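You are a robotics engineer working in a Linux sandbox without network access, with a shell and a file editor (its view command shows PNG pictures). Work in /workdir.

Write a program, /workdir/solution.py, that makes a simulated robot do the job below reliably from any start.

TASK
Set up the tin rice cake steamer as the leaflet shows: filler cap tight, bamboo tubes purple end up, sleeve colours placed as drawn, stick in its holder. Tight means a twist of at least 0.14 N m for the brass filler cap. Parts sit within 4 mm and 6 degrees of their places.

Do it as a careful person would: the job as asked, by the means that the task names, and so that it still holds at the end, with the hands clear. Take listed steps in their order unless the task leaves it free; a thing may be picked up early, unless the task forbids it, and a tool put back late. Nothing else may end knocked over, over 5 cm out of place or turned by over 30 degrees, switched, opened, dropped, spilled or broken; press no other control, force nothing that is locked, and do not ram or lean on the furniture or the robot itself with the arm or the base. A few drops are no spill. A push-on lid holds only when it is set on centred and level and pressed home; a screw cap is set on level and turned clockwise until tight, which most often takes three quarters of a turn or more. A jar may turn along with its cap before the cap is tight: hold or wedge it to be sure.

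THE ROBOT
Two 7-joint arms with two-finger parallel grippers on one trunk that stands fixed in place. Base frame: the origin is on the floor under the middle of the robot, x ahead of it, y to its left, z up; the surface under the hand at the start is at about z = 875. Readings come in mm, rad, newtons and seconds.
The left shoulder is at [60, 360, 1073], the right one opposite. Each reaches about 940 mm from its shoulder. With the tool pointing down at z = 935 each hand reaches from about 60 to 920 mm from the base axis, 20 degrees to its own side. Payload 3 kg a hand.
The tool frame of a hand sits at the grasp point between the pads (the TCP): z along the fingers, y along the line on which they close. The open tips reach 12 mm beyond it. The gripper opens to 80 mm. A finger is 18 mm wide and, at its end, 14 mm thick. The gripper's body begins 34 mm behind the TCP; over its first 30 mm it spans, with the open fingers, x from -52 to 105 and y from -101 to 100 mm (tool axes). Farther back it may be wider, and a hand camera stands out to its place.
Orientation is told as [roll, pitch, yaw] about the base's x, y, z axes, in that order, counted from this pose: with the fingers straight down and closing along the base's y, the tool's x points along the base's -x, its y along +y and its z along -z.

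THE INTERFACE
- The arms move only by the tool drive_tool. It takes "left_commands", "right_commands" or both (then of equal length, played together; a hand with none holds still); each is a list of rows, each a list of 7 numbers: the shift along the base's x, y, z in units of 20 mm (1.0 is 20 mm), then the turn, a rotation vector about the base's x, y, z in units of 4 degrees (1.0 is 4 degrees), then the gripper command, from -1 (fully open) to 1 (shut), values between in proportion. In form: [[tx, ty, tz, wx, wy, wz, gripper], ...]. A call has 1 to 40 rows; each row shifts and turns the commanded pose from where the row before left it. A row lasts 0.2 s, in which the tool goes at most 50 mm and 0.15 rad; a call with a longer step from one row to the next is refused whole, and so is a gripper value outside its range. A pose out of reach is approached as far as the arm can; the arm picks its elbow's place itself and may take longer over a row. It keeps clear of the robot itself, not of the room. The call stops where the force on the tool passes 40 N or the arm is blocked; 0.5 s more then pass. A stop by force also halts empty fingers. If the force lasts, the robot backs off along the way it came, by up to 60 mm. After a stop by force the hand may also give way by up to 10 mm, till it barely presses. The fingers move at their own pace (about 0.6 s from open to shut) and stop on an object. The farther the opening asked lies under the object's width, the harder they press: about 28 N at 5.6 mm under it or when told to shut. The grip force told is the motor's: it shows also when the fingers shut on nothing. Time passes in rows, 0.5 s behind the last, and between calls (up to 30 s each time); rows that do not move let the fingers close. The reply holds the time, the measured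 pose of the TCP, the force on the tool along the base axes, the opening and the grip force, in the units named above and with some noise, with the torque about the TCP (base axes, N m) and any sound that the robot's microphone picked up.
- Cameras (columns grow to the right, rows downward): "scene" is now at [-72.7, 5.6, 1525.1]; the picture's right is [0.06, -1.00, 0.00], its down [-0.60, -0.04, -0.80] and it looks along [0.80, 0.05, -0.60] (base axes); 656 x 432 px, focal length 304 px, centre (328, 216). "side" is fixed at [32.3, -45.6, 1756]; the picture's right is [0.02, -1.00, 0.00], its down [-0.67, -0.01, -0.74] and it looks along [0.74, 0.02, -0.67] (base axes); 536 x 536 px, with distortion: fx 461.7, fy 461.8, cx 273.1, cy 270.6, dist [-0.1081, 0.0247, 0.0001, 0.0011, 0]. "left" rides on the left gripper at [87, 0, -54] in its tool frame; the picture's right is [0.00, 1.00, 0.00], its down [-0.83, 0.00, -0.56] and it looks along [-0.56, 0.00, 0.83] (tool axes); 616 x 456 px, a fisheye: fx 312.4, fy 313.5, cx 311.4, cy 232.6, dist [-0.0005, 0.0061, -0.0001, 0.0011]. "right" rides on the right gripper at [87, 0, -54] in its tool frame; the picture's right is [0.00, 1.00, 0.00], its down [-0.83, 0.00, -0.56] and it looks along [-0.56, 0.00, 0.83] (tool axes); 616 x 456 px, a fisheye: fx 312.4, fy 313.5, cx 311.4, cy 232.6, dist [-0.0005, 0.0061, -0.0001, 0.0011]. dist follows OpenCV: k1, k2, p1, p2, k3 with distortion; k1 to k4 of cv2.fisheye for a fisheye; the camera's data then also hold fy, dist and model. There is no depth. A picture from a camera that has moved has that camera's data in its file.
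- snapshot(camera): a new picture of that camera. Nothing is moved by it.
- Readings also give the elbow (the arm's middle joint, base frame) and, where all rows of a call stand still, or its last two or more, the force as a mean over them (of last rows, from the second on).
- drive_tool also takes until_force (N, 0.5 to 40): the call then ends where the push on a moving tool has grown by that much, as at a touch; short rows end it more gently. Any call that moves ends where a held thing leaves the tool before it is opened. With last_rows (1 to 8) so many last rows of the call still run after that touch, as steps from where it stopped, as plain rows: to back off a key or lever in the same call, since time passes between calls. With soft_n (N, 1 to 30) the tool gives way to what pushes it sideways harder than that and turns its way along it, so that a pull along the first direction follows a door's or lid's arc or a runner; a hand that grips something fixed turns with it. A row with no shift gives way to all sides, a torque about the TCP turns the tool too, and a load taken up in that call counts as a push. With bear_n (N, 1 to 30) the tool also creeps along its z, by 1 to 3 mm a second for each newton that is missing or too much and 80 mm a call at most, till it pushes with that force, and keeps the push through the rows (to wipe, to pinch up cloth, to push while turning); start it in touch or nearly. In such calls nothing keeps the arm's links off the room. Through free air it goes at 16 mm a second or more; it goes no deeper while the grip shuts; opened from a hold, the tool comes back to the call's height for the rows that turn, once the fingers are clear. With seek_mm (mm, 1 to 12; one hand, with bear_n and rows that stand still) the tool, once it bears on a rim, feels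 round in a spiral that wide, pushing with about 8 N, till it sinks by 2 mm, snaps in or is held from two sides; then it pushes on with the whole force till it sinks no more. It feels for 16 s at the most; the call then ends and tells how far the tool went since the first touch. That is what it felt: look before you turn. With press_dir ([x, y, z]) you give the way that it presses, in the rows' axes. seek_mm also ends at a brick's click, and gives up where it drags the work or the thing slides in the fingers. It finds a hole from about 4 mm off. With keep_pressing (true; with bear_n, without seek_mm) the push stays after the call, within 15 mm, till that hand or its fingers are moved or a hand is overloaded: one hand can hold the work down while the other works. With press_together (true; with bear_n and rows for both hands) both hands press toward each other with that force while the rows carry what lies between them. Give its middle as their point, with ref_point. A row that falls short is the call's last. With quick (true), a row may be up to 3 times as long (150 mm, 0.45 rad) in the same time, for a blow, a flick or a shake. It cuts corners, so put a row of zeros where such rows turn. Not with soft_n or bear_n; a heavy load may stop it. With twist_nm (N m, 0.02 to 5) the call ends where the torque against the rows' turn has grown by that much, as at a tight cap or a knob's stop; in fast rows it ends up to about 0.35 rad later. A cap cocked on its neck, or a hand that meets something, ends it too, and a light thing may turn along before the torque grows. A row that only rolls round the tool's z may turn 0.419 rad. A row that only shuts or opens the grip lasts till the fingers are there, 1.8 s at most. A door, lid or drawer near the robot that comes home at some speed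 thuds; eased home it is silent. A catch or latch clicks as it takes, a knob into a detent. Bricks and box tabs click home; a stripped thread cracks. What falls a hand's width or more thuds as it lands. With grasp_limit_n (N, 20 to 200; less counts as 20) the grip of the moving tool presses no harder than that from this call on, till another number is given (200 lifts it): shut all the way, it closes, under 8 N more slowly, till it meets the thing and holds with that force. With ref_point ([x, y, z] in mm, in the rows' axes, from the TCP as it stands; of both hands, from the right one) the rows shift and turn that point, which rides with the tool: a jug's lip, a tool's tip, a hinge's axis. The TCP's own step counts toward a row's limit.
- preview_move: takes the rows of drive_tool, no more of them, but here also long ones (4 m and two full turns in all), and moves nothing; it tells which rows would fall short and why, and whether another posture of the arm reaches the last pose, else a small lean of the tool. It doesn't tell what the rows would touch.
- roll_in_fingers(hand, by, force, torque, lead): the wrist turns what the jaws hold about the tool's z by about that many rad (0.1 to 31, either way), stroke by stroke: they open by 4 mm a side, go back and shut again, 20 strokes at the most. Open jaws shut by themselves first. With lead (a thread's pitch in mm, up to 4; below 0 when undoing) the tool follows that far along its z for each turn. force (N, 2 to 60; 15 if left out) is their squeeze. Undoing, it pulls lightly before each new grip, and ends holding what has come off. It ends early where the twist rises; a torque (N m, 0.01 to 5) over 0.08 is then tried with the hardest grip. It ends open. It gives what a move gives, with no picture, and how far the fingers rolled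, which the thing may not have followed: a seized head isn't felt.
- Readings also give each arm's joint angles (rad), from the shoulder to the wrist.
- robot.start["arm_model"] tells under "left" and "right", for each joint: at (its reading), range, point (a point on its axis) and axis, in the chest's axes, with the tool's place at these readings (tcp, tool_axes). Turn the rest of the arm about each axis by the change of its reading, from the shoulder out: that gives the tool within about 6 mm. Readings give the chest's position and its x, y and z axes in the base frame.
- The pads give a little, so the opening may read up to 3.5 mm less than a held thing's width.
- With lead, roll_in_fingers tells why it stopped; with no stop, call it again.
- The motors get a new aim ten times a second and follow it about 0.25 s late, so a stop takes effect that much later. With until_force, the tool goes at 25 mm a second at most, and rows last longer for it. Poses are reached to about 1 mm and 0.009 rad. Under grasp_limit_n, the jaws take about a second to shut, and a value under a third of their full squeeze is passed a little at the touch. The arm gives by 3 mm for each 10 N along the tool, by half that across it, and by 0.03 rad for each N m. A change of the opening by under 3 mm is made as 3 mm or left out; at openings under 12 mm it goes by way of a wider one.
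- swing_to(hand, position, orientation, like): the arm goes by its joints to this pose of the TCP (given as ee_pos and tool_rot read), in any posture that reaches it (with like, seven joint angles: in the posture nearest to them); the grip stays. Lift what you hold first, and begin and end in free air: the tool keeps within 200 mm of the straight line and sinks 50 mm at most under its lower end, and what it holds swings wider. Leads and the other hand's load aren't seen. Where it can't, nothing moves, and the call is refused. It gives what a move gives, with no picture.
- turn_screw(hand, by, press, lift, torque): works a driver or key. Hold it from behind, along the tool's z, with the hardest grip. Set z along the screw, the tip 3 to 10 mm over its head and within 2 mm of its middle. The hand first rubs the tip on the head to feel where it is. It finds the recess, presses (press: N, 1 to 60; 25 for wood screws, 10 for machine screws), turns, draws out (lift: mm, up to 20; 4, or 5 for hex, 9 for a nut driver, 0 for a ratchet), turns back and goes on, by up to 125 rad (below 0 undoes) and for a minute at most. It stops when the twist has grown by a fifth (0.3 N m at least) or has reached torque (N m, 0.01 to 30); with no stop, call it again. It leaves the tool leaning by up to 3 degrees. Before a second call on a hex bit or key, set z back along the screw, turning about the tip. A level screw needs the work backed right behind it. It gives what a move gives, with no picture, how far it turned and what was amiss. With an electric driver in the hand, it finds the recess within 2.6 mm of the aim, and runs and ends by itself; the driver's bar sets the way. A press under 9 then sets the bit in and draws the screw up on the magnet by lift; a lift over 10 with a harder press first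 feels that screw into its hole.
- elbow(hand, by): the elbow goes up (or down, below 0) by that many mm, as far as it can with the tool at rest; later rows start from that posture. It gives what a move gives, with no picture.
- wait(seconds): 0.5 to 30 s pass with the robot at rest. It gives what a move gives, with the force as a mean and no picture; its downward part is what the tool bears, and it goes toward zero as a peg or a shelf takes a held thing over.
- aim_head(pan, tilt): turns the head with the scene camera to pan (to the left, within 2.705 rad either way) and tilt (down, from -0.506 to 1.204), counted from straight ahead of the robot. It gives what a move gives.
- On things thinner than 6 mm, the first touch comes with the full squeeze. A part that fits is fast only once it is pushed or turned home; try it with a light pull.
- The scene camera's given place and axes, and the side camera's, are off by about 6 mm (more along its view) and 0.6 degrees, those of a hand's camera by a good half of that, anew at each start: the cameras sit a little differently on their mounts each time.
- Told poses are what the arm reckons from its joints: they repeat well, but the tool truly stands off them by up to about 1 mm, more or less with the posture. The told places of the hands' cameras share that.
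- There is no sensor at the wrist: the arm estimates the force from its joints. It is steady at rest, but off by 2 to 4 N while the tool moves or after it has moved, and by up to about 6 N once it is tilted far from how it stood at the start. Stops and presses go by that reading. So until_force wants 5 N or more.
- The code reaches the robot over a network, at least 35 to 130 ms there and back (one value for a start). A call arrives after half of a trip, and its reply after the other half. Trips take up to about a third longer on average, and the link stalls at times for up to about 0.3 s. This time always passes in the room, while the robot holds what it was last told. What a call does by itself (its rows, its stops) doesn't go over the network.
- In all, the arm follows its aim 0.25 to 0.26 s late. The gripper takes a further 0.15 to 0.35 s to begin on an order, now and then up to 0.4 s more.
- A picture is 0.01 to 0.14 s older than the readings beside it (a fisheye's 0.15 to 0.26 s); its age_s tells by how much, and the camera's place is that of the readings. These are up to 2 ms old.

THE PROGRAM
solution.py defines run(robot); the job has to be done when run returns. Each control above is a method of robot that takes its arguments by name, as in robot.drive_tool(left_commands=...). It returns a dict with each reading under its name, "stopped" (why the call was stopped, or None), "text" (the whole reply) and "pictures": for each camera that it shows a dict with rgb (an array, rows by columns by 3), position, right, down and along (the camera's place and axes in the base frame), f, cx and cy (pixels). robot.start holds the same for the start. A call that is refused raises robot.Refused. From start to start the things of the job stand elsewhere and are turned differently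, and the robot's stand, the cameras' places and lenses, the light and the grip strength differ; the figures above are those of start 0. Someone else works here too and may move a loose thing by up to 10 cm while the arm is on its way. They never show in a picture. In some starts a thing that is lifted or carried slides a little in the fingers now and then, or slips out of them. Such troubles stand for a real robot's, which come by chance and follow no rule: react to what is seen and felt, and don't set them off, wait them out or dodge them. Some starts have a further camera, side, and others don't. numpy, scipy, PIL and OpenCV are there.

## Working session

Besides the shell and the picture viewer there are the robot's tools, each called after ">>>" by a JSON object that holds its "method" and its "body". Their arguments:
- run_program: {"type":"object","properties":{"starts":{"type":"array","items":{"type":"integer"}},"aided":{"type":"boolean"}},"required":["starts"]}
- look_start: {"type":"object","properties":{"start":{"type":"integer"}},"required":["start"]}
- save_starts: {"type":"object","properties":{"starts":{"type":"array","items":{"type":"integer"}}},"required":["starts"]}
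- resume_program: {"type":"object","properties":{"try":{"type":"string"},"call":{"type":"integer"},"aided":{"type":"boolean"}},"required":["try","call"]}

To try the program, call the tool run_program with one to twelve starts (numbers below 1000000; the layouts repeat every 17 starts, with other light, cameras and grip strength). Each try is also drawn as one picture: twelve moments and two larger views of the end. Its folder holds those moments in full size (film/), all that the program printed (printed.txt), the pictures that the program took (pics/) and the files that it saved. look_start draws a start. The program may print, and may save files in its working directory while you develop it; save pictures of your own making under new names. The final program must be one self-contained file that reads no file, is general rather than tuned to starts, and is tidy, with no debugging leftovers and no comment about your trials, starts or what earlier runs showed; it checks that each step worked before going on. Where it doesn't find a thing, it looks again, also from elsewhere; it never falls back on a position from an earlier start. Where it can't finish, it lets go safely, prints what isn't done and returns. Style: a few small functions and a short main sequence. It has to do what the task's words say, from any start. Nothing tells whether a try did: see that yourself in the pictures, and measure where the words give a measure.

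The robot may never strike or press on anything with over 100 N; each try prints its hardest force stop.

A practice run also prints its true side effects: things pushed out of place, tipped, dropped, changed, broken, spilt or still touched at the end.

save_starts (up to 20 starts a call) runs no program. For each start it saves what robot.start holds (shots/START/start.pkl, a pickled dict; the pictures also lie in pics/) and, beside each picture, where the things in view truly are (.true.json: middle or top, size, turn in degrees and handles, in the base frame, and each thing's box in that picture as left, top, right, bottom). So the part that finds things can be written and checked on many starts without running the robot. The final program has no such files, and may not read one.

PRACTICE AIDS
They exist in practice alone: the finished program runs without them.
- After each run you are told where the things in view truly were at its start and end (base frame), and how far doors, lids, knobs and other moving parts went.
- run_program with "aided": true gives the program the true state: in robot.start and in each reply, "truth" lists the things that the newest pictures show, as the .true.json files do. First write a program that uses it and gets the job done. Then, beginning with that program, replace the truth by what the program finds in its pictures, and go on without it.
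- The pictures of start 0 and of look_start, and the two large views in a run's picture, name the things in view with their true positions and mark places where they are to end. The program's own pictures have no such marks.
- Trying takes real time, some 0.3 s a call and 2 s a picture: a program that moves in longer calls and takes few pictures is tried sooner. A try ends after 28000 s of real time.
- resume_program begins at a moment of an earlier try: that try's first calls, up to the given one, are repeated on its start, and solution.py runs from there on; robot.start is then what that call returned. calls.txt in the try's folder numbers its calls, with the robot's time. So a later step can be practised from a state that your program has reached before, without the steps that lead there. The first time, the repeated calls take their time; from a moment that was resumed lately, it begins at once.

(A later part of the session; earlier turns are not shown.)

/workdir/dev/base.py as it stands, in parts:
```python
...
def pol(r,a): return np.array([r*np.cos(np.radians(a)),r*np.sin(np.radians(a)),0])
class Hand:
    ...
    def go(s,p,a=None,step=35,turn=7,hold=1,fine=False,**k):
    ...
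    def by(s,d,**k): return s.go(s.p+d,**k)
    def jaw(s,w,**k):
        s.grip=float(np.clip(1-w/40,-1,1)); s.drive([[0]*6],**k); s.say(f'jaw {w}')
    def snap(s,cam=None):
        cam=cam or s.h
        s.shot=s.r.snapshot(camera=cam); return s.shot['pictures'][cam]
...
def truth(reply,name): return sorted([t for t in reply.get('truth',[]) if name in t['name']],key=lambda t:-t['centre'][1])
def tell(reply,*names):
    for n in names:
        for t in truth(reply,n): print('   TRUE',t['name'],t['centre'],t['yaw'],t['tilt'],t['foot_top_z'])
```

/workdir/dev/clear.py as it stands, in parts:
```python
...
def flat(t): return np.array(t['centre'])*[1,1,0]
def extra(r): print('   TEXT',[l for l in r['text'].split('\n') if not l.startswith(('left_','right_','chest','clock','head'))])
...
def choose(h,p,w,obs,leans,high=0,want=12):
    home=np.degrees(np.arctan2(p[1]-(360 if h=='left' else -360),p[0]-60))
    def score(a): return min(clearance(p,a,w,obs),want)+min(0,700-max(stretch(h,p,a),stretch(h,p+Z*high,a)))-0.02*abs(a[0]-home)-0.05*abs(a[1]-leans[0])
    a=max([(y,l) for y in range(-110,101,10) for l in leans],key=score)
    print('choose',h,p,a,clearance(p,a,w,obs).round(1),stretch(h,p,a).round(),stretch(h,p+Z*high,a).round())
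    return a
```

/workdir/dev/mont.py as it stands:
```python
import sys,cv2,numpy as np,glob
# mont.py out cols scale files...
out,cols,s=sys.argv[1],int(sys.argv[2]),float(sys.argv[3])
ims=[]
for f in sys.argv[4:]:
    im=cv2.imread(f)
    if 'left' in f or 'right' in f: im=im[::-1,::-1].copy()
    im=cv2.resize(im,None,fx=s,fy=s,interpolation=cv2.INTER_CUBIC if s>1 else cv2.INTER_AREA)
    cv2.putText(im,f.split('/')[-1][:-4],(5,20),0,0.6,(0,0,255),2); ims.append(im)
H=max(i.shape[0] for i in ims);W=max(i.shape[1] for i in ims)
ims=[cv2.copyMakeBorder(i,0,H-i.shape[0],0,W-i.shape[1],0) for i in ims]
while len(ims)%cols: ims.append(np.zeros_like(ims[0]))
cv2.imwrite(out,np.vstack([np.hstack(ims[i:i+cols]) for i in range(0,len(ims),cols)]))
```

>>> {"method": "resume_program", "body": {"try": "011_start5", "call": 140, "aided": true}}

```text
start 5: the program crashed; ended at 269 s after 6 calls; force stops 0; side effects: none; picture: runs/012_start5/film.png
truly, at the start (base frame, mm): tin steamer boiler middle [696.0, 241.0, 935.0], turned -87.0 degrees; tin nozzle lid middle [698.0, -4.0, 898.0], turned -59.0 degrees; bamboo tube middle [741.0, -159.0, 956.0], turned -94.0 degrees; cloth grip sleeve middle [635.0, -187.0, 916.0], turned -94.0 degrees; bamboo tube middle [737.0, -215.0, 956.0], turned -94.0 degrees; cloth grip sleeve middle [630.0, -251.0, 916.0], turned -94.0 degrees; bamboo tube middle [732.0, -271.0, 956.0], turned -94.0 degrees; cloth grip sleeve middle [640.0, -123.0, 916.0], turned -94.0 degrees; push stick middle [727.0, -317.0, 969.0], turned -94.0 degrees; brass filler cap middle [629.0, -305.0, 897.0], turned -94.0 degrees; steamer parts tray middle [689.0, -122.0, 892.0], turned -94.0 degrees; ice block middle [861.0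, 188.0, 896.0], turned 180.0 degrees; ice block middle [885.0, 140.0, 896.0], turned 180.0 degrees; ice tub middle [885.0, 165.0, 890.0], turned 180.0 degrees; melamine bowl middle [885.0, 325.0, 903.0], turned 180.0 degrees; ice block middle [909.0, 188.0, 896.0], turned 180.0 degrees
truly, at the end (base frame, mm): tin steamer boiler middle [698.0, 239.0, 935.0], turned -89.0 degrees; tin nozzle lid middle [697.0, 239.0, 990.0], turned -88.0 degrees; bamboo tube middle [741.0, -159.0, 956.0], turned -94.0 degrees; cloth grip sleeve middle [635.0, -187.0, 916.0], turned -94.0 degrees; bamboo tube middle [737.0, -215.0, 956.0], turned -94.0 degrees; cloth grip sleeve middle [630.0, -251.0, 916.0], turned -94.0 degrees; bamboo tube middle [732.0, -271.0, 956.0], turned -94.0 degrees; cloth grip sleeve middle [640.0, -123.0, 916.0], turned -94.0 degrees; push stick middle [729.0, -316.0, 968.0], turned -94.0 degrees; brass filler cap middle [753.0, 240.0, 1000.0], turned -72.0 degrees; ice block middle [861.0, 188.0, 896.0], turned 180.0 degrees; melamine bowl middle [885.0, 325.0, 903.0], turned 180.0 degrees; ice block middle [885.0, 140.0, 896.0], turned 180.0 degrees; steamer leaflet middle [683.0, 603.0, 1008.0], turned -87.0 degrees; ice tub middle [885.0, 165.0, 890.0], turned 180.0 degrees; ice block middle [909.0, 188.0, 896.0], turned 180.0 degrees
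truly, parts that move: ice crusher lid turns from 0 (shut) to 110 (open) degrees: -0 at the start, -0 to -0 on the way, -0 at the end
go err[-0.1  0.1 -0. ] [ 0.   -0.    0.02] right [603.5 121.9 998.8] F[-0.5, 0.1, 3.7] T[-0.18, 0.29, -0.37] w38.6 g0.1 t258.7  
go err[-0.3 -0.2 -0.2] [ 0.  -0.  -0.1] right [ 543.3   61.6 1148.6] F[-2.7, 1.0, 1.1] T[0.0, 0.13, -0.39] w38.6 g0.1 t260.6  
go err[-0.3 -1.1 -0.5] [ 0.   -0.17  0.  ] right [ 499.7 -381.1 1199.5] F[1.2, 2.3, -1.0] T[-0.26, 0.11, 0.14] w38.6 g0.1 t264.4  
go err[-0.7 -0.1  0.6] [-0.31 -0.15  0.  ] left [ 750.2  242.9 1146.8] F[1.7, -1.2, 1.4] T[0.09, 0.22, -0.2] w38.2 g0.1 t266.1  
go err[-0.1  0.2  0.6] [ 0.29 -0.12 -0.17] left [ 599.9  250.2 1200.6] F[2.2, -0.4, 0.3] T[0.08, 0.17, 0.01] w38.2 g0.1 t268.9  
   TRUE tin steamer boiler [698.0, 239.0, 935.0] -89.0 0 [875.0, 995.0]
   TRUE tin nozzle lid [697.0, 239.0, 990.0] -88.0 0 [973.0, 1007.0]
   TRUE bamboo tube [741.0, -159.0, 956.0] -94.0 0 [881.0, 1031.0]
   TRUE bamboo tube [737.0, -215.0, 956.0] -94.0 0 [881.0, 1031.0]
   TRUE bamboo tube [732.0, -271.0, 956.0] -94.0 0 [881.0, 1031.0]
   TRUE cloth grip sleeve [640.0, -123.0, 916.0] -94.0 0 [881.0, 951.0]
   TRUE cloth grip sleeve [635.0, -187.0, 916.0] -94.0 0 [881.0, 951.0]
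   TRUE cloth grip sleeve [630.0, -251.0, 916.0] -94.0 0 [881.0, 951.0]
   TRUE push stick [729.0, -316.0, 968.0] -94.0 0 [881.0, 1056.0]
Traceback (most recent call last):
  File "solution.py", line 83, in run
    relay=flat(truth(s,'tray')[0])+[-25,140,0]
               ~~~~~~~~~~~~~~~^^^
IndexError: list index out of range
```

```bash
cd /workdir && sed -i "s/relay=flat(truth(s,'tray')\[0\])+\[-25,140,0\]/relay=np.array([665,18,0.])/" dev/e6.py && cat dev/base.py dev/clear.py dev/e6.py > solution.py
```

```text
(no output)
```

>>> {"method": "resume_program", "body": {"try": "011_start5", "call": 140, "aided": true}}

```text
start 5: the program ran to its end; ended at 418 s after 104 calls; force stops 0; side effects: none; picture: runs/013_start5/film.png
truly, at the start (base frame, mm): tin steamer boiler middle [696.0, 241.0, 935.0], turned -87.0 degrees; tin nozzle lid middle [698.0, -4.0, 898.0], turned -59.0 degrees; bamboo tube middle [741.0, -159.0, 956.0], turned -94.0 degrees; cloth grip sleeve middle [635.0, -187.0, 916.0], turned -94.0 degrees; bamboo tube middle [737.0, -215.0, 956.0], turned -94.0 degrees; cloth grip sleeve middle [630.0, -251.0, 916.0], turned -94.0 degrees; bamboo tube middle [732.0, -271.0, 956.0], turned -94.0 degrees; cloth grip sleeve middle [640.0, -123.0, 916.0], turned -94.0 degrees; push stick middle [727.0, -317.0, 969.0], turned -94.0 degrees; brass filler cap middle [629.0, -305.0, 897.0], turned -94.0 degrees; steamer parts tray middle [689.0, -122.0, 892.0], turned -94.0 degrees; ice block middle [861.0, 188.0, 896.0], turned 180.0 degrees; ice block middle [885.0, 140.0, 896.0], turned 180.0 degrees; ice tub middle [885.0, 165.0, 890.0], turned 180.0 degrees; melamine bowl middle [885.0, 325.0, 903.0], turned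 180.0 degrees; ice block middle [909.0, 188.0, 896.0], turned 180.0 degrees
truly, at the end (base frame, mm): tin steamer boiler middle [698.0, 239.0, 935.0], turned -89.0 degrees; tin nozzle lid middle [697.0, 239.0, 990.0], turned -88.0 degrees; bamboo tube middle [717.0, 286.0, 1058.0], turned 5.0 degrees; cloth grip sleeve middle [635.0, -187.0, 916.0], turned -94.0 degrees; bamboo tube middle [720.0, 194.0, 1058.0], turned 25.0 degrees; cloth grip sleeve middle [630.0, -251.0, 916.0], turned -94.0 degrees; bamboo tube middle [647.0, 238.0, 1058.0], turned 26.0 degrees; cloth grip sleeve middle [640.0, -123.0, 916.0], turned -94.0 degrees; push stick middle [729.0, -316.0, 968.0], turned -94.0 degrees; brass filler cap middle [753.0, 240.0, 1000.0], turned -72.0 degrees; steamer parts tray middle [689.0, -122.0, 892.0], turned -94.0 degrees; ice block middle [861.0, 188.0, 896.0], turned 180.0 degrees; drinking glass middle [860.0, -185.0, 918.0], turned 180.0 degrees; steamer leaflet middle [683.0, 603.0, 1008.0], turned -87.0 degrees; calamansi middle [849.0, -458.0, 889.0], turned -101.0 degrees
truly, parts that move: ice crusher lid turns from 0 (shut) to 110 (open) degrees: -0 at the start, -0 to -0 on the way, -0 at the end
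5 1199.6] F[0.9, 0.2, 1.0] T[-0.06, 0.08, 0.01] w44.5 g0.0 t396.8  
go err[ 0.8 -0.3 -0.1] [-0.58  0.07  0.12] left [ 664.8   18.7 1059.9] F[2.9, 1.4, 0.2] T[-0.25, 0.23, -0.21] w44.5 g0.0 t398.8  
go err[ 0.6 -0.6 -0.4] [-0.58  0.07  0.12] left [ 664.6   18.4 1014.6] F[1.2, 1.2, 0.0] T[-0.19, 0.19, -0.12] w44.5 g0.2 t401.6  
jaw 0 left [ 664.6   18.4 1014.7] F[1.2, 1.0, 0.1] T[-0.19, 0.19, -0.11] w29.2 g40.2 t403.3  
go err[ 0.4 -0.6 -0.4] [-0.58  0.07  0.12] left [ 664.4   18.4 1169.6] F[3.5, 1.1, -0.8] T[-0.15, 0.34, -0.35] w29.2 g39.8 t405.1  
   TRUE bamboo tube [717.0, 286.0, 1058.0] 6.0 0 [983.0, 1133.0]
   TRUE bamboo tube [721.0, 194.0, 1058.0] 25.0 0 [983.0, 1133.0]
   TRUE bamboo tube [664.0, 19.0, 1111.0] 6.0 0 [1036.0, 1186.0]
choose left [ 647.03045865  237.25502516 1117.        ] (-10, 20) 26.9 493.0 516.0
go err[0.5 0.  0. ] [-0.55  0.27 -0.01] left [ 617.5  167.3 1170. ] F[0.8, 0.5, 0.9] T[-0.1, 0.0, -0.1] w29.2 g39.8 t407.1  
go err[ 0.6 -0.3 -0.6] [-0.28 -0.06  0.45] left [ 647.6  237.  1169.4] F[2.4, 1.6, 0.7] T[-0.22, 0.22, -0.12] w29.2 g40.0 t408.5  
go err[ 0.7 -0.4 -0.6] [-0.28 -0.06  0.33] left [ 647.7  236.9 1149.4] F[2.0, 2.3, 1.5] T[-0.4, 0.19, -0.04] w29.2 g40.2 t410.0  
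   TRUE bamboo tube [717.0, 286.0, 1058.0] 6.0 0 [983.0, 1133.0]
   TRUE bamboo tube [647.0, 238.0, 1091.0] 26.0 0 [1016.0, 1166.0]
   TRUE bamboo tube [721.0, 194.0, 1058.0] 25.0 0 [983.0, 1133.0]
   TRUE tin nozzle lid [698.0, 239.0, 990.0] -88.0 0 [973.0, 1007.0]
go err[1.  0.  6.4] [-0.39 -0.04  0.24] left [ 648.   237.3 1116.4] F[1.1, 1.6, 0.8] T[-0.27, 0.05, -0.07] w29.2 g39.7 t413.7 stopped in row 15 (left hand): the force on the tool changed by as muc 
   TRUE bamboo tube [717.0, 286.0, 1058.0] 5.0 0 [983.0, 1133.0]
   TRUE bamboo tube [647.0, 238.0, 1058.0] 26.0 0 [983.0, 1133.0]
   TRUE bamboo tube [720.0, 194.0, 1058.0] 25.0 0 [983.0, 1133.0]
   TRUE tin nozzle lid [697.0, 239.0, 990.0] -88.0 0 [973.0, 1007.0]
jaw 44 left [ 647.9  237.3 1116.4] F[1.0, 1.5, 0.6] T[-0.28, 0.07, -0.08] w44.1 g0.0 t414.9  
go err[-0.1 -0.1  0.3] [-0.28 -0.06  0.39] left [ 647.9  237.2 1186.7] F[1.5, 0.0, 1.3] T[-0.1, 0.23, -0.17] w44.1 g0.0 t416.1  
   TRUE bamboo tube [717.0, 286.0, 1058.0] 5.0 0 [983.0, 1133.0]
   TRUE bamboo tube [647.0, 238.0, 1058.0] 26.0 0 [983.0, 1133.0]
   TRUE bamboo tube [720.0, 194.0, 1058.0] 25.0 0 [983.0, 1133.0]
go err[-0.3  0.3  0.1] [-0.38 -0.11  0.32] left [ 559.7  250.3 1200.1] F[1.1, 0.3, 1.3] T[-0.09, 0.15, -0.12] w44.1 g0.0 t417.7
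```

```bash
cd /workdir && grep -E "choose|stopped" runs/013_start5/printed.txt | cut -c1-190; ls runs/013_start5/pics/*.png | xargs -n1 basename | tr '\n' ' '; tail -3 runs/013_start5/calls.txt; F=$(ls runs/013_start5/pics/*_{left,right}.png | sort | tail -27 | sed -n '1,6p;10,12p;15,15p;24,25p'); dev/py dev/mont.py tmp/a.png 4 0.8 $F
```

```text
choose right [ 741. -159. 1015.] (-50, 20) 12.9 611.0 635.0
choose right [ 665.   18. 1015.] (30, 20) 57.5 570.0 570.0
go err[ 0.3 -0.3  6.2] [-0.    0.    0.08] right [ 665.3   17.7 1014.2] F[1.7, 0.9, 3.4] T[-0.14, 0.24, 0.16] w29.6 g39.4 t288.7 stopped in row 6 (right hand): the force on the tool changed 
choose left [ 665.   17. 1015.] (-30, 20) 31.1 552.0 552.0
choose left [ 716.53655642  285.02524267 1117.        ] (-10, 20) 86.6 549.0 569.0
go err[-0.5 -0.1  7.6] [ 0.44 -0.31 -0.14] left [ 716.   284.9 1117.6] F[3.1, -0.5, 2.1] T[-0.08, 0.29, 0.04] w29.2 g40.3 t314.2 stopped in row 13 (left hand): the force on the tool changed 
choose right [ 737. -215. 1015.] (-50, 20) 12.4 588.0 613.0
choose right [ 665.   18. 1015.] (30, 20) 57.5 570.0 570.0
go err[ 0.3 -0.2  6.7] [ 0.05 -0.3   0.27] right [ 665.3   17.8 1014.7] F[-2.0, 0.2, 2.2] T[0.0, -0.03, -0.03] w29.6 g40.0 t337.4 stopped in row 5 (right hand): the force on the tool changed
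choose left [ 665.   18. 1015.] (-30, 20) 30.1 552.0 552.0
choose left [ 719.69952499  194.44967379 1117.        ] (10, 20) 15.3 573.0 593.0
go err[-1.   0.4  7. ] [-0.06 -0.3  -0.24] left [ 718.7  194.8 1117. ] F[3.0, 2.6, 3.2] T[-0.26, 0.3, -0.17] w29.2 g40.3 t361.6 stopped in row 14 (left hand): the force on the tool changed b
choose right [ 732. -271. 1015.] (-70, 20) 11.9 593.0 619.0
choose right [ 665.   18. 1015.] (30, 20) 57.5 570.0 570.0
go err[-0.3  0.4  6.6] [ 0.06 -0.42 -0.04] right [ 664.7   18.4 1014.6] F[-1.6, -0.1, 2.1] T[-0.09, 0.0, -0.03] w29.6 g39.8 t387.4 stopped in row 6 (right hand): the force on the tool change
choose left [ 664.   19. 1015.] (-30, 20) 29.3 551.0 551.0
choose left [ 647.03045865  237.25502516 1117.        ] (-10, 20) 26.9 493.0 516.0
go err[1.  0.  6.4] [-0.39 -0.04  0.24] left [ 648.   237.3 1116.4] F[1.1, 1.6, 0.8] T[-0.27, 0.05, -0.07] w29.2 g39.7 t413.7 stopped in row 15 (left hand): the force on the tool changed by 
180_scene.png 184_right.png 188_right.png 195_right.png 200_left.png 205_left.png 208_left.png 210_left.png 213_left.png 219_right.png 223_right.png 230_right.png 235_left.png 239_left.png 243_left.png 245_left.png 248_left.png 254_right.png 259_right.png 265_right.png 271_left.png 275_left.png 279_left.png 281_left.png 284_left.png 242 416.1 s drive_tool
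243 416.2 s snapshot
244 417.7 s drive_tool
```

View /workdir/tmp/a.png

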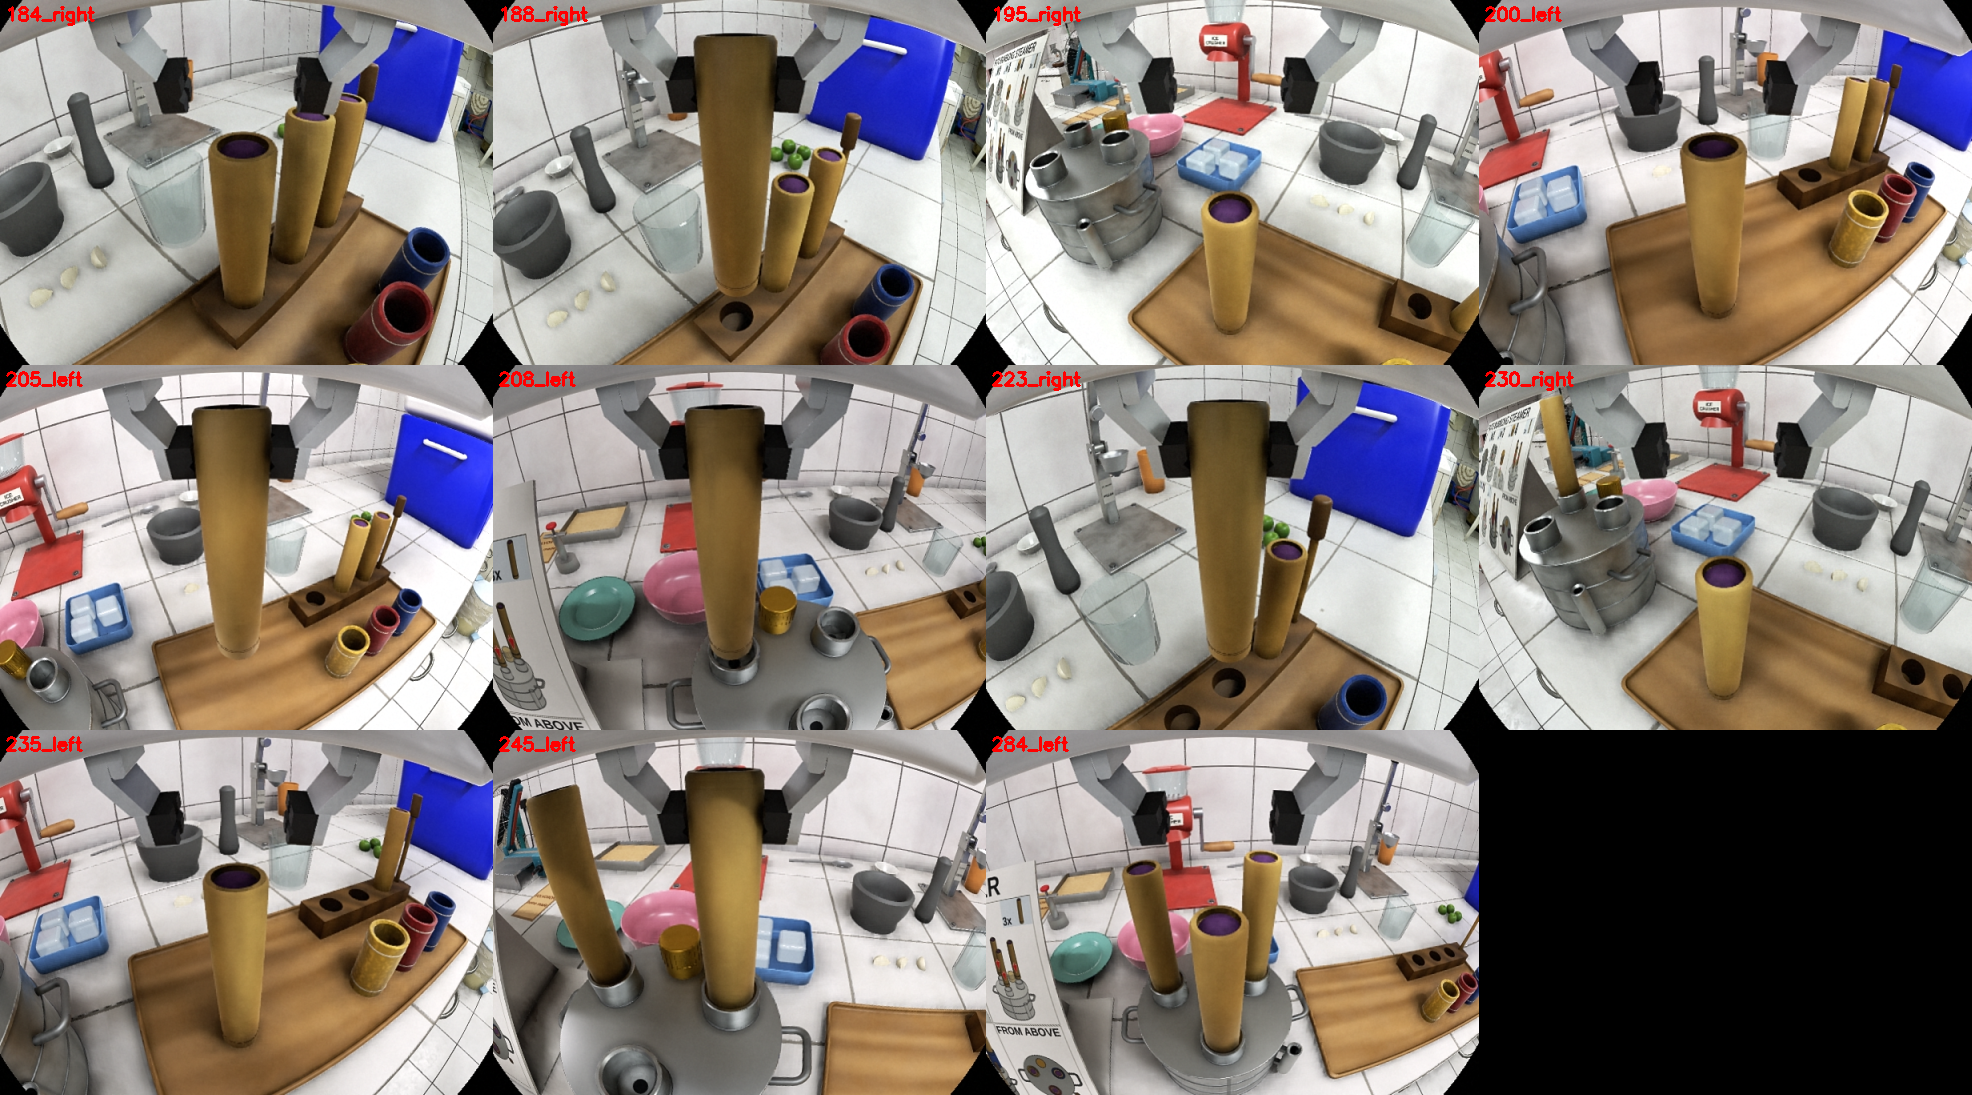

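```bash
cd /workdir
cat > dev/e7.py <<'E'
def run(robot):
    L=Hand(robot,'left',(0,20,0)); R=Hand(robot,'right')
    L.grip=R.grip=-0.1
    s=robot.snapshot(camera='scene'); tell(s,'boiler','lid','tube','sleeve','stick','tray')
    l=truth(s,'lid')[0]; B=flat(l); by=l['yaw']+90
    sl=[flat(t) for t in truth(s,'sleeve')]; tu=[flat(t) for t in truth(s,'tube')]; st=flat(truth(s,'stick')[0])
    relay=np.array([665,18,0.])
    O={'b':[*B[:2],83,1016],'st':[*st[:2],11,1056]}
    for k in (90,-90): O[k]=[*(B+pol(90,by+k))[:2],30,968]
    for i in range(3): O['s',i]=[*sl[i][:2],20.5,951]; O['t',i]=[*tu[i][:2],15,1133]
    for i in range(3):
        del O['s',i]; obs=list(O.values())
        a=choose('right',sl[i]+Z*943,54,obs,(10,0,20,30),high=90)
        R.jaw(54); R.go(sl[i]+Z*1110,a); R.go(sl[i]+Z*990,fine=True); R.snap(); R.go(sl[i]+Z*943,step=8,until_force=8); R.jaw(0)
        R.go(sl[i]+Z*1060,step=15); R.snap(); tell(R.shot,'sleeve')
        a=choose('right',relay+Z*943,54,obs,(a[1],))
        R.go(relay+Z*1060,a); R.go(relay+Z*955); R.go(relay+Z*936,step=3,until_force=6); R.jaw(54); R.by(Z*80); R.snap(); tell(R.shot,'sleeve'); R.go([560,-330,1200],(0,0))
        p=min((flat(t) for t in truth(R.shot,'sleeve')),key=lambda q:np.linalg.norm(q-relay))
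        a=choose('left',p+Z*949,54,obs,(20,))
        L.jaw(54); L.go(p+Z*1250,a); L.go(p+Z*990,fine=True); L.snap(); L.go(p+Z*949,step=8,until_force=8); L.jaw(0)
        L.go(p+Z*1220); L.snap(); tell(L.shot,'sleeve')
        S=tu[i]
        a=choose('left',S+Z*1108,54,obs,(a[1],),high=110)
        L.go(S+Z*1220,a); L.go(S+Z*1208,fine=True); L.snap(); tell(L.shot,'sleeve')
        L.go(S+Z*1170,step=3,until_force=6); L.snap(); tell(L.shot,'sleeve')
        L.go(S+Z*(1100 if i==2 else 1110),step=5,until_force=6); L.snap(); tell(L.shot,'sleeve'); L.jaw(50); extra(L.last); L.go(S+Z*1220); extra(L.last); L.snap(); tell(L.shot,'sleeve')
        L.go([560,250,1250],(0,20))
    L.go([500,400,1250],(0,0))
    del O['st']; obs=list(O.values())
    H=B+pol(96.3,by-129.7)
    for l in (20,30,40,50,60): choose('right',H+Z*1060,30,obs,(l,),high=100)
    a=choose('right',st+Z*1040,30,obs,(45,))
    R.jaw(30); R.go(st+Z*1200,a); R.go(st+Z*1090,fine=True); R.snap(); R.go(st+Z*1040,step=8,until_force=8); R.jaw(0); R.snap(); tell(R.shot,'stick')
    R.go(st+Z*1150,step=15); R.snap(); tell(R.shot,'stick')
    a=choose('right',H+Z*1060,30,obs,(45,),high=100)
    R.go(H+[-30,-50,1150],a); R.go(H+Z*1130,fine=True); R.snap(); tell(R.shot,'stick')
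    R.go(H+Z*1030,step=4,until_force=6); R.snap(); tell(R.shot,'stick'); R.jaw(30); R.by([-40,-40,30]); R.snap(); tell(R.shot,'stick')
    R.go([500,-380,1200],(0,0))
E
cat dev/base.py dev/clear.py dev/e7.py > solution.py
```

```text
(no output)
```

>>> {"method": "resume_program", "body": {"try": "013_start5", "call": 244, "aided": true}}

```text
start 5: the program ran to its end; ended at 609 s after 122 calls; force stops 0; side effects: none; picture: runs/014_start5/film.png
truly, at the start (base frame, mm): tin steamer boiler middle [696.0, 241.0, 935.0], turned -87.0 degrees; tin nozzle lid middle [698.0, -4.0, 898.0], turned -59.0 degrees; bamboo tube middle [741.0, -159.0, 956.0], turned -94.0 degrees; cloth grip sleeve middle [635.0, -187.0, 916.0], turned -94.0 degrees; bamboo tube middle [737.0, -215.0, 956.0], turned -94.0 degrees; cloth grip sleeve middle [630.0, -251.0, 916.0], turned -94.0 degrees; bamboo tube middle [732.0, -271.0, 956.0], turned -94.0 degrees; cloth grip sleeve middle [640.0, -123.0, 916.0], turned -94.0 degrees; push stick middle [727.0, -317.0, 969.0], turned -94.0 degrees; brass filler cap middle [629.0, -305.0, 897.0], turned -94.0 degrees; steamer parts tray middle [689.0, -122.0, 892.0], turned -94.0 degrees; ice block middle [861.0, 188.0, 896.0], turned 180.0 degrees; ice block middle [885.0, 140.0, 896.0], turned 180.0 degrees; ice tub middle [885.0, 165.0, 890.0], turned 180.0 degrees; melamine bowl middle [885.0, 325.0, 903.0], turned 180.0 degrees; ice block middle [909.0, 188.0, 896.0], turned 180.0 degrees
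truly, at the end (base frame, mm): tin steamer boiler middle [698.0, 239.0, 935.0], turned -89.0 degrees; tin nozzle lid middle [698.0, 239.0, 990.0], turned -88.0 degrees; bamboo tube middle [717.0, 286.0, 1058.0], turned 5.0 degrees; cloth grip sleeve middle [648.0, 237.0, 1042.0], turned -113.0 degrees; bamboo tube middle [721.0, 194.0, 1058.0], turned 25.0 degrees; cloth grip sleeve middle [721.0, 194.0, 1042.0], turned -64.0 degrees; bamboo tube middle [648.0, 237.0, 1058.0], turned 25.0 degrees; cloth grip sleeve middle [683.0, -73.0, 916.0], turned -114.0 degrees; push stick middle [638.0, 163.0, 986.0], turned -54.0 degrees; brass filler cap middle [753.0, 240.0, 1000.0], turned -72.0 degrees; steamer leaflet middle [683.0, 603.0, 1008.0], turned -87.0 degrees; steamer parts tray middle [689.0, -121.0, 892.0], turned -94.0 degrees
truly, parts that move: ice crusher lid turns from 0 (shut) to 110 (open) degrees: -0 at the start, -0 to -0 on the way, -0 at the end; bowl cabinet right drawer slides from 0 (shut) to 328 (open) mm: 0 at the start, 0 to 0 on the way, 0 at the end
-0.23] left [ 500.6  400.4 1250.1] F[1.0, 0.0, -1.0] T[0.11, 0.04, -0.07] w49.9 g0.1 t579.8  
choose right [ 639.10994603  162.80517378 1060.        ] (40, 20) 21.2 645.0 675.0
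choose right [ 639.10994603  162.80517378 1060.        ] (40, 30) 28.9 613.0 640.0
choose right [ 639.10994603  162.80517378 1060.        ] (40, 40) 29.0 587.0 610.0
choose right [ 639.10994603  162.80517378 1060.        ] (40, 50) 29.4 568.0 585.0
choose right [ 639.10994603  162.80517378 1060.        ] (40, 60) 30.2 557.0 569.0
choose right [ 729. -316. 1040.] (0, 45) 108.8 465.0 465.0
jaw 30 right [ 560.3 -329.1 1200.4] F[-0.3, 0.4, -0.1] T[-0.19, -0.19, 0.06] w30.4 g0.1 t581.1  
go err[0.1 0.3 0.7] [ 0.16 -0.21  0.05] right [ 729.1 -315.7 1200.7] F[-1.0, 0.8, 1.4] T[-0.05, 0.12, -0.18] w30.4 g0.1 t583.3  
go err[-0.3  1.  -0.3] [ 0.2  -0.21  0.09] right [ 728.7 -315.  1089.7] F[1.4, 0.0, 1.7] T[-0.01, 0.4, -0.12] w30.4 g0.0 t585.4  
go err[-0.3  0.7  0.3] [ 0.2  -0.21  0.09] right [ 728.7 -315.3 1040.3] F[0.2, 1.0, 2.8] T[0.01, 0.32, -0.12] w30.4 g0.0 t588.3  
jaw 0 right [ 728.7 -315.5 1040.4] F[0.3, 0.9, 2.9] T[0.02, 0.33, -0.12] w15.2 g40.6 t589.6  
   TRUE push stick [729.0, -316.0, 969.0] -94.0 0 [881.0, 1056.0]
go err[0.  0.6 1.1] [ 0.2  -0.21 -0.03] right [ 729.  -315.4 1151.1] F[1.1, 0.1, -0.1] T[0.01, 0.1, -0.29] w15.2 g40.1 t592.1  
   TRUE push stick [729.0, -315.0, 1079.0] -94.0 0 [992.0, 1167.0]
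choose right [ 639.10994603  162.80517378 1060.        ] (40, 45) 29.2 576.0 597.0
go err[0.2 0.9 0.8] [0.14 0.15 0.31] right [ 609.3  113.7 1150.8] F[-1.2, 1.3, 1.5] T[-0.08, 0.05, -0.24] w15.2 g39.7 t595.7  
go err[0.3 1.  0.6] [0.15 0.08 0.38] right [ 639.4  163.8 1130.6] F[-1.6, -0.8, 2.2] T[0.05, 0.01, -0.21] w15.2 g40.1 t597.3  
   TRUE push stick [639.0, 164.0, 1059.0] -54.0 0 [971.0, 1146.0]
go err[ 0.3  1.5 28.4] [0.15 0.08 0.38] right [ 639.4  164.3 1058.4] F[-1.4, 0.9, 3.5] T[-0.19, 0.12, -0.16] w15.2 g40.0 t602.1 stopped in row 20 (right hand): the force on the tool changed by as mu 
   TRUE push stick [639.0, 164.0, 986.0] -54.0 0 [899.0, 1074.0]
jaw 30 right [ 639.4  164.2 1058.3] F[-1.4, 0.9, 3.4] T[-0.18, 0.12, -0.16] w30.0 g0.0 t603.5  
go err[-0.1 -1.1 -0.2] [0.18 0.1  0.2 ] right [ 599.3  123.2 1088.2] F[-0.2, 0.8, 2.3] T[-0.05, 0.3, -0.19] w30.0 g0.0 t604.8  
   TRUE push stick [638.0, 163.0, 986.0] -54.0 0 [899.0, 1074.0]
go err[ 0.  -0.1  0.5] [ 0.17 -0.11 -0.11] right [ 500.  -380.1 1200.5] F[-2.4, -0.5, -0.4] T[-0.05, -0.5, -0.03] w30.0 g0.1 t609.1
```

```bash
cd /workdir && grep -vE "^go err.*[0-9]  $" runs/014_start5/printed.txt | cut -c1-170 | sed -n '12,105p'
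```

```text
jaw 54 right [ 559.7 -329.8 1199.6] F[0.3, -0.4, 1.3] T[-0.05, 0.07, 0.03] w54.6 g0.1 t420.7  
jaw 0 right [ 640.  -122.9  942.6] F[0.0, -0.8, 2.5] T[0.01, -0.02, 0.15] w40.2 g40.2 t430.0  
   TRUE cloth grip sleeve [639.0, -122.0, 1033.0] -94.0 0 [998.0, 1068.0]
   TRUE cloth grip sleeve [635.0, -187.0, 916.0] -94.0 0 [881.0, 951.0]
   TRUE cloth grip sleeve [630.0, -251.0, 916.0] -94.0 0 [881.0, 951.0]
choose right [665.  18. 943.] (30, 10) 41.5 594.0 594.0
go err[ 0.3 -0.3  6.6] [0.   0.1  0.09] right [665.3  17.7 942.6] F[-0.5, 0.5, 4.0] T[-0.11, -0.06, 0.09] w40.2 g40.1 t437.8 stopped in row 6 (right hand): the force on t
jaw 54 right [665.3  17.7 942.5] F[-0.3, 0.6, 3.8] T[-0.11, -0.05, 0.1] w54.2 g0.1 t439.0  
   TRUE cloth grip sleeve [665.0, 18.0, 916.0] -114.0 0 [881.0, 951.0]
   TRUE cloth grip sleeve [635.0, -187.0, 916.0] -94.0 0 [881.0, 951.0]
   TRUE cloth grip sleeve [630.0, -251.0, 916.0] -94.0 0 [881.0, 951.0]
choose left [665.  18. 949.] (-10, 20) 15.1 547.0 547.0
jaw 54 left [ 559.8  249.  1198.5] F[2.4, 0.2, 3.0] T[-0.13, 0.22, -0.11] w54.2 g0.1 t445.1  
jaw 0 left [665.   17.1 950. ] F[2.6, 1.4, 3.8] T[-0.04, 0.32, -0.09] w0.0 g31.2 t454.6  
   TRUE cloth grip sleeve [683.0, -73.0, 916.0] -114.0 0 [881.0, 951.0]
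   TRUE cloth grip sleeve [635.0, -187.0, 916.0] -94.0 0 [881.0, 951.0]
   TRUE cloth grip sleeve [630.0, -251.0, 916.0] -94.0 0 [881.0, 951.0]
choose left [ 717.  286. 1108.] (0, 20) 4.8 546.0 595.0
   TRUE cloth grip sleeve [683.0, -73.0, 916.0] -114.0 0 [881.0, 951.0]
   TRUE cloth grip sleeve [635.0, -187.0, 916.0] -94.0 0 [881.0, 951.0]
   TRUE cloth grip sleeve [630.0, -251.0, 916.0] -94.0 0 [881.0, 951.0]
   TRUE cloth grip sleeve [683.0, -73.0, 916.0] -114.0 0 [881.0, 951.0]
   TRUE cloth grip sleeve [635.0, -187.0, 916.0] -94.0 0 [881.0, 951.0]
   TRUE cloth grip sleeve [630.0, -251.0, 916.0] -94.0 0 [881.0, 951.0]
go err[ 0.4 -0.2 37.8] [-0.   -0.11 -0.17] left [ 717.4  285.8 1147.8] F[0.5, 1.7, 3.3] T[-0.21, 0.07, -0.1] w0.0 g30.2 t467.0 stopped in row 7 (left hand): the force on 
   TRUE cloth grip sleeve [683.0, -73.0, 916.0] -114.0 0 [881.0, 951.0]
   TRUE cloth grip sleeve [635.0, -187.0, 916.0] -94.0 0 [881.0, 951.0]
   TRUE cloth grip sleeve [630.0, -251.0, 916.0] -94.0 0 [881.0, 951.0]
jaw 50 left [ 717.3  285.8 1147.8] F[0.4, 1.7, 2.6] T[-0.23, 0.04, -0.15] w50.3 g0.1 t468.4  
   TEXT ["left joints allow a turn about the tool's z of: [3.84, -1.92]"]
   TEXT ["left joints allow a turn about the tool's z of: [3.84, -1.92]"]
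   TRUE cloth grip sleeve [683.0, -73.0, 916.0] -114.0 0 [881.0, 951.0]
   TRUE cloth grip sleeve [635.0, -187.0, 916.0] -94.0 0 [881.0, 951.0]
   TRUE cloth grip sleeve [630.0, -251.0, 916.0] -94.0 0 [881.0, 951.0]
choose right [ 635. -187.  943.] (50, 10) 13.6 488.0 507.0
jaw 54 right [ 559.4 -329.8 1200.2] F[-0.4, 0.1, 0.8] T[-0.16, -0.16, 0.01] w54.2 g0.2 t472.7  
jaw 0 right [ 634.  -186.6  943.4] F[-2.8, 1.8, 2.3] T[-0.15, -0.32, 0.08] w40.2 g39.8 t482.0  
   TRUE cloth grip sleeve [683.0, -73.0, 916.0] -114.0 0 [881.0, 951.0]
   TRUE cloth grip sleeve [634.0, -185.0, 1033.0] -94.0 1 [998.0, 1069.0]
   TRUE cloth grip sleeve [630.0, -251.0, 916.0] -94.0 0 [881.0, 951.0]
choose right [665.  18. 943.] (30, 10) 41.5 594.0 594.0
go err[-0.1  0.2  7.3] [ 0.05  0.13 -0.07] right [664.9  18.2 943.3] F[-1.5, 0.5, 2.0] T[-0.25, -0.16, 0.01] w40.2 g40.1 t490.5 stopped in row 7 (right hand): the force o
jaw 54 right [664.9  18.2 943.2] F[-1.5, 0.5, 1.6] T[-0.24, -0.18, 0.01] w54.2 g0.0 t491.7  
   TRUE cloth grip sleeve [665.0, 19.0, 916.0] -114.0 0 [881.0, 951.0]
   TRUE cloth grip sleeve [683.0, -73.0, 916.0] -114.0 0 [881.0, 951.0]
   TRUE cloth grip sleeve [630.0, -251.0, 916.0] -94.0 0 [881.0, 951.0]
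choose left [665.  19. 949.] (-10, 20) 14.6 546.0 546.0
jaw 54 left [ 560.   250.1 1249.5] F[1.3, 1.0, 3.1] T[-0.15, 0.2, -0.12] w54.2 g0.1 t497.9  
jaw 0 left [665.   18.8 948.9] F[0.9, 0.8, 0.1] T[-0.24, 0.19, -0.06] w39.0 g40.0 t507.5  
   TRUE cloth grip sleeve [665.0, 20.0, 1187.0] -115.0 1 [1152.0, 1223.0]
   TRUE cloth grip sleeve [683.0, -73.0, 916.0] -114.0 0 [881.0, 951.0]
   TRUE cloth grip sleeve [630.0, -251.0, 916.0] -94.0 0 [881.0, 951.0]
choose left [ 648.  237. 1108.] (-10, 20) 4.8 490.0 544.0
   TRUE cloth grip sleeve [648.0, 238.0, 1175.0] -115.0 1 [1140.0, 1211.0]
   TRUE cloth grip sleeve [683.0, -73.0, 916.0] -114.0 0 [881.0, 951.0]
   TRUE cloth grip sleeve [630.0, -251.0, 916.0] -94.0 0 [881.0, 951.0]
   TRUE cloth grip sleeve [648.0, 238.0, 1138.0] -115.0 1 [1102.0, 1173.0]
   TRUE cloth grip sleeve [683.0, -73.0, 916.0] -114.0 0 [881.0, 951.0]
   TRUE cloth grip sleeve [630.0, -251.0, 916.0] -94.0 0 [881.0, 951.0]
   TRUE cloth grip sleeve [648.0, 238.0, 1078.0] -115.0 1 [1042.0, 1113.0]
   TRUE cloth grip sleeve [683.0, -73.0, 916.0] -114.0 0 [881.0, 951.0]
   TRUE cloth grip sleeve [630.0, -251.0, 916.0] -94.0 0 [881.0, 951.0]
jaw 50 left [ 648.1  236.7 1110.4] F[-0.8, -0.5, 2.6] T[0.07, -0.06, 0.01] w49.9 g0.1 t522.1  
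   TEXT ["left joints allow a turn about the tool's z of: [3.665, -1.92]"]
   TEXT ["left joints allow a turn about the tool's z of: [3.665, -1.92]"]
   TRUE cloth grip sleeve [648.0, 237.0, 1042.0] -113.0 0 [1007.0, 1077.0]
   TRUE cloth grip sleeve [683.0, -73.0, 916.0] -114.0 0 [881.0, 951.0]
   TRUE cloth grip sleeve [630.0, -251.0, 916.0] -94.0 0 [881.0, 951.0]
choose right [ 630. -251.  943.] (10, 10) 44.9 461.0 481.0
jaw 54 right [ 560.6 -330.5 1199.6] F[1.9, -1.4, 1.1] T[0.03, 0.19, 0.2] w54.2 g0.0 t526.1  
jaw 0 right [ 630.7 -251.1  943. ] F[-0.4, 1.1, 1.4] T[-0.13, -0.11, 0.05] w39.4 g39.7 t534.4  
   TRUE cloth grip sleeve [648.0, 237.0, 1042.0] -113.0 0 [1007.0, 1077.0]
   TRUE cloth grip sleeve [683.0, -73.0, 916.0] -114.0 0 [881.0, 951.0]
   TRUE cloth grip sleeve [630.0, -251.0, 1032.0] -94.0 0 [997.0, 1068.0]
choose right [665.  18. 943.] (30, 10) 41.5 594.0 594.0
go err[ 0.9 -0.8  6.9] [ 0.2  -0.12  0.1 ] right [665.9  17.2 942.9] F[0.4, -0.1, 1.9] T[-0.11, 0.02, 0.24] w39.4 g39.9 t543.0 stopped in row 7 (right hand): the force on
jaw 54 right [665.9  17.2 942.8] F[0.5, 0.1, 1.5] T[-0.11, 0.01, 0.23] w54.2 g0.0 t544.2  
   TRUE cloth grip sleeve [648.0, 237.0, 1042.0] -113.0 0 [1007.0, 1077.0]
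   TRUE cloth grip sleeve [666.0, 17.0, 916.0] -74.0 0 [881.0, 951.0]
   TRUE cloth grip sleeve [683.0, -73.0, 916.0] -114.0 0 [881.0, 951.0]
choose left [666.  17. 949.] (-10, 20) 15.0 548.0 548.0
jaw 54 left [ 559.6  249.4 1250. ] F[1.6, 0.5, 1.8] T[-0.16, 0.3, -0.13] w54.2 g0.1 t550.4  
jaw 0 left [665.7  16.8 949.1] F[1.8, 2.5, -0.3] T[-0.28, 0.19, -0.1] w40.2 g40.4 t559.5  
   TRUE cloth grip sleeve [648.0, 237.0, 1042.0] -113.0 0 [1007.0, 1077.0]
   TRUE cloth grip sleeve [665.0, 17.0, 1187.0] -74.0 0 [1152.0, 1222.0]
   TRUE cloth grip sleeve [683.0, -73.0, 916.0] -114.0 0 [881.0, 951.0]
choose left [ 721.  194. 1108.] (0, 20) 4.8 567.0 614.0
   TRUE cloth grip sleeve [648.0, 237.0, 1042.0] -113.0 0 [1007.0, 1077.0]
   TRUE cloth grip sleeve [720.0, 194.0, 1175.0] -64.0 0 [1140.0, 1210.0]
   TRUE cloth grip sleeve [683.0, -73.0, 916.0] -114.0 0 [881.0, 951.0]
   TRUE cloth grip sleeve [648.0, 237.0, 1042.0] -113.0 0 [1007.0, 1077.0]
   TRUE cloth grip sleeve [720.0, 194.0, 1138.0] -64.0 0 [1103.0, 1173.0]
   TRUE cloth grip sleeve [683.0, -73.0, 916.0] -114.0 0 [881.0, 951.0]
   TRUE cloth grip sleeve [648.0, 237.0, 1042.0] -113.0 0 [1007.0, 1077.0]
```

View /workdir/runs/014_start5/film.png

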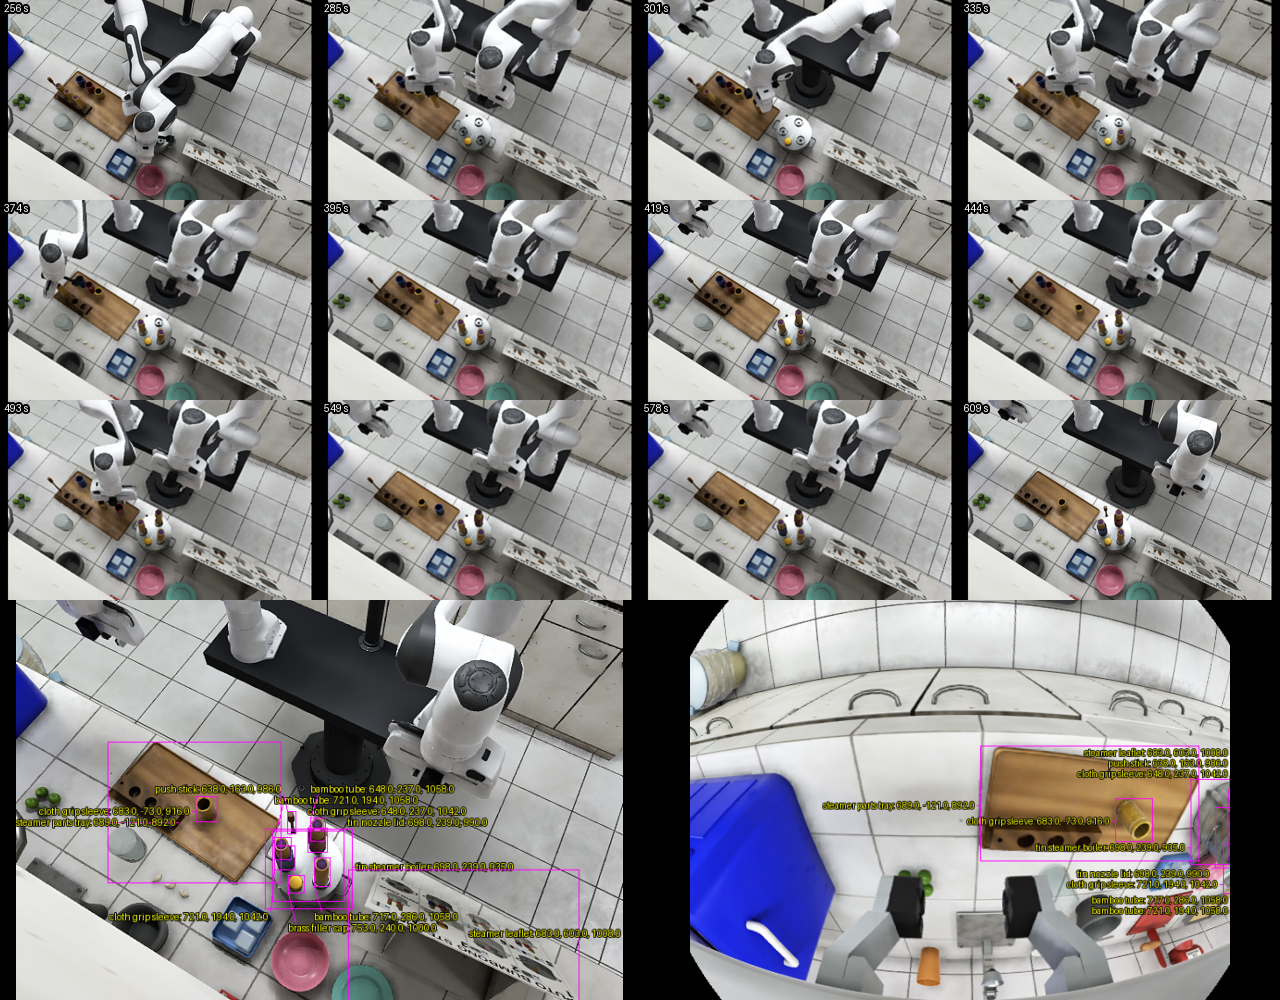

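```bash
cd /workdir && ls runs/014_start5/pics/*.png | xargs -n1 basename | tr '\n' ' '; F=$(ls runs/014_start5/pics/*_{left,right}.png | sort | sed -n '1,5p;12,17p;30,32p;35,36p'); dev/py dev/mont.py tmp/a.png 4 0.8 $F
```

```text
289_scene.png 293_right.png 297_right.png 303_right.png 309_left.png 313_left.png 316_left.png 318_left.png 320_left.png 324_left.png 329_right.png 333_right.png 340_right.png 345_left.png 349_left.png 352_left.png 354_left.png 357_left.png 360_left.png 365_right.png 369_right.png 375_right.png 381_left.png 385_left.png 388_left.png 390_left.png 392_left.png 395_left.png 402_right.png 405_right.png 407_right.png 410_right.png 412_right.png 415_right.png 
```

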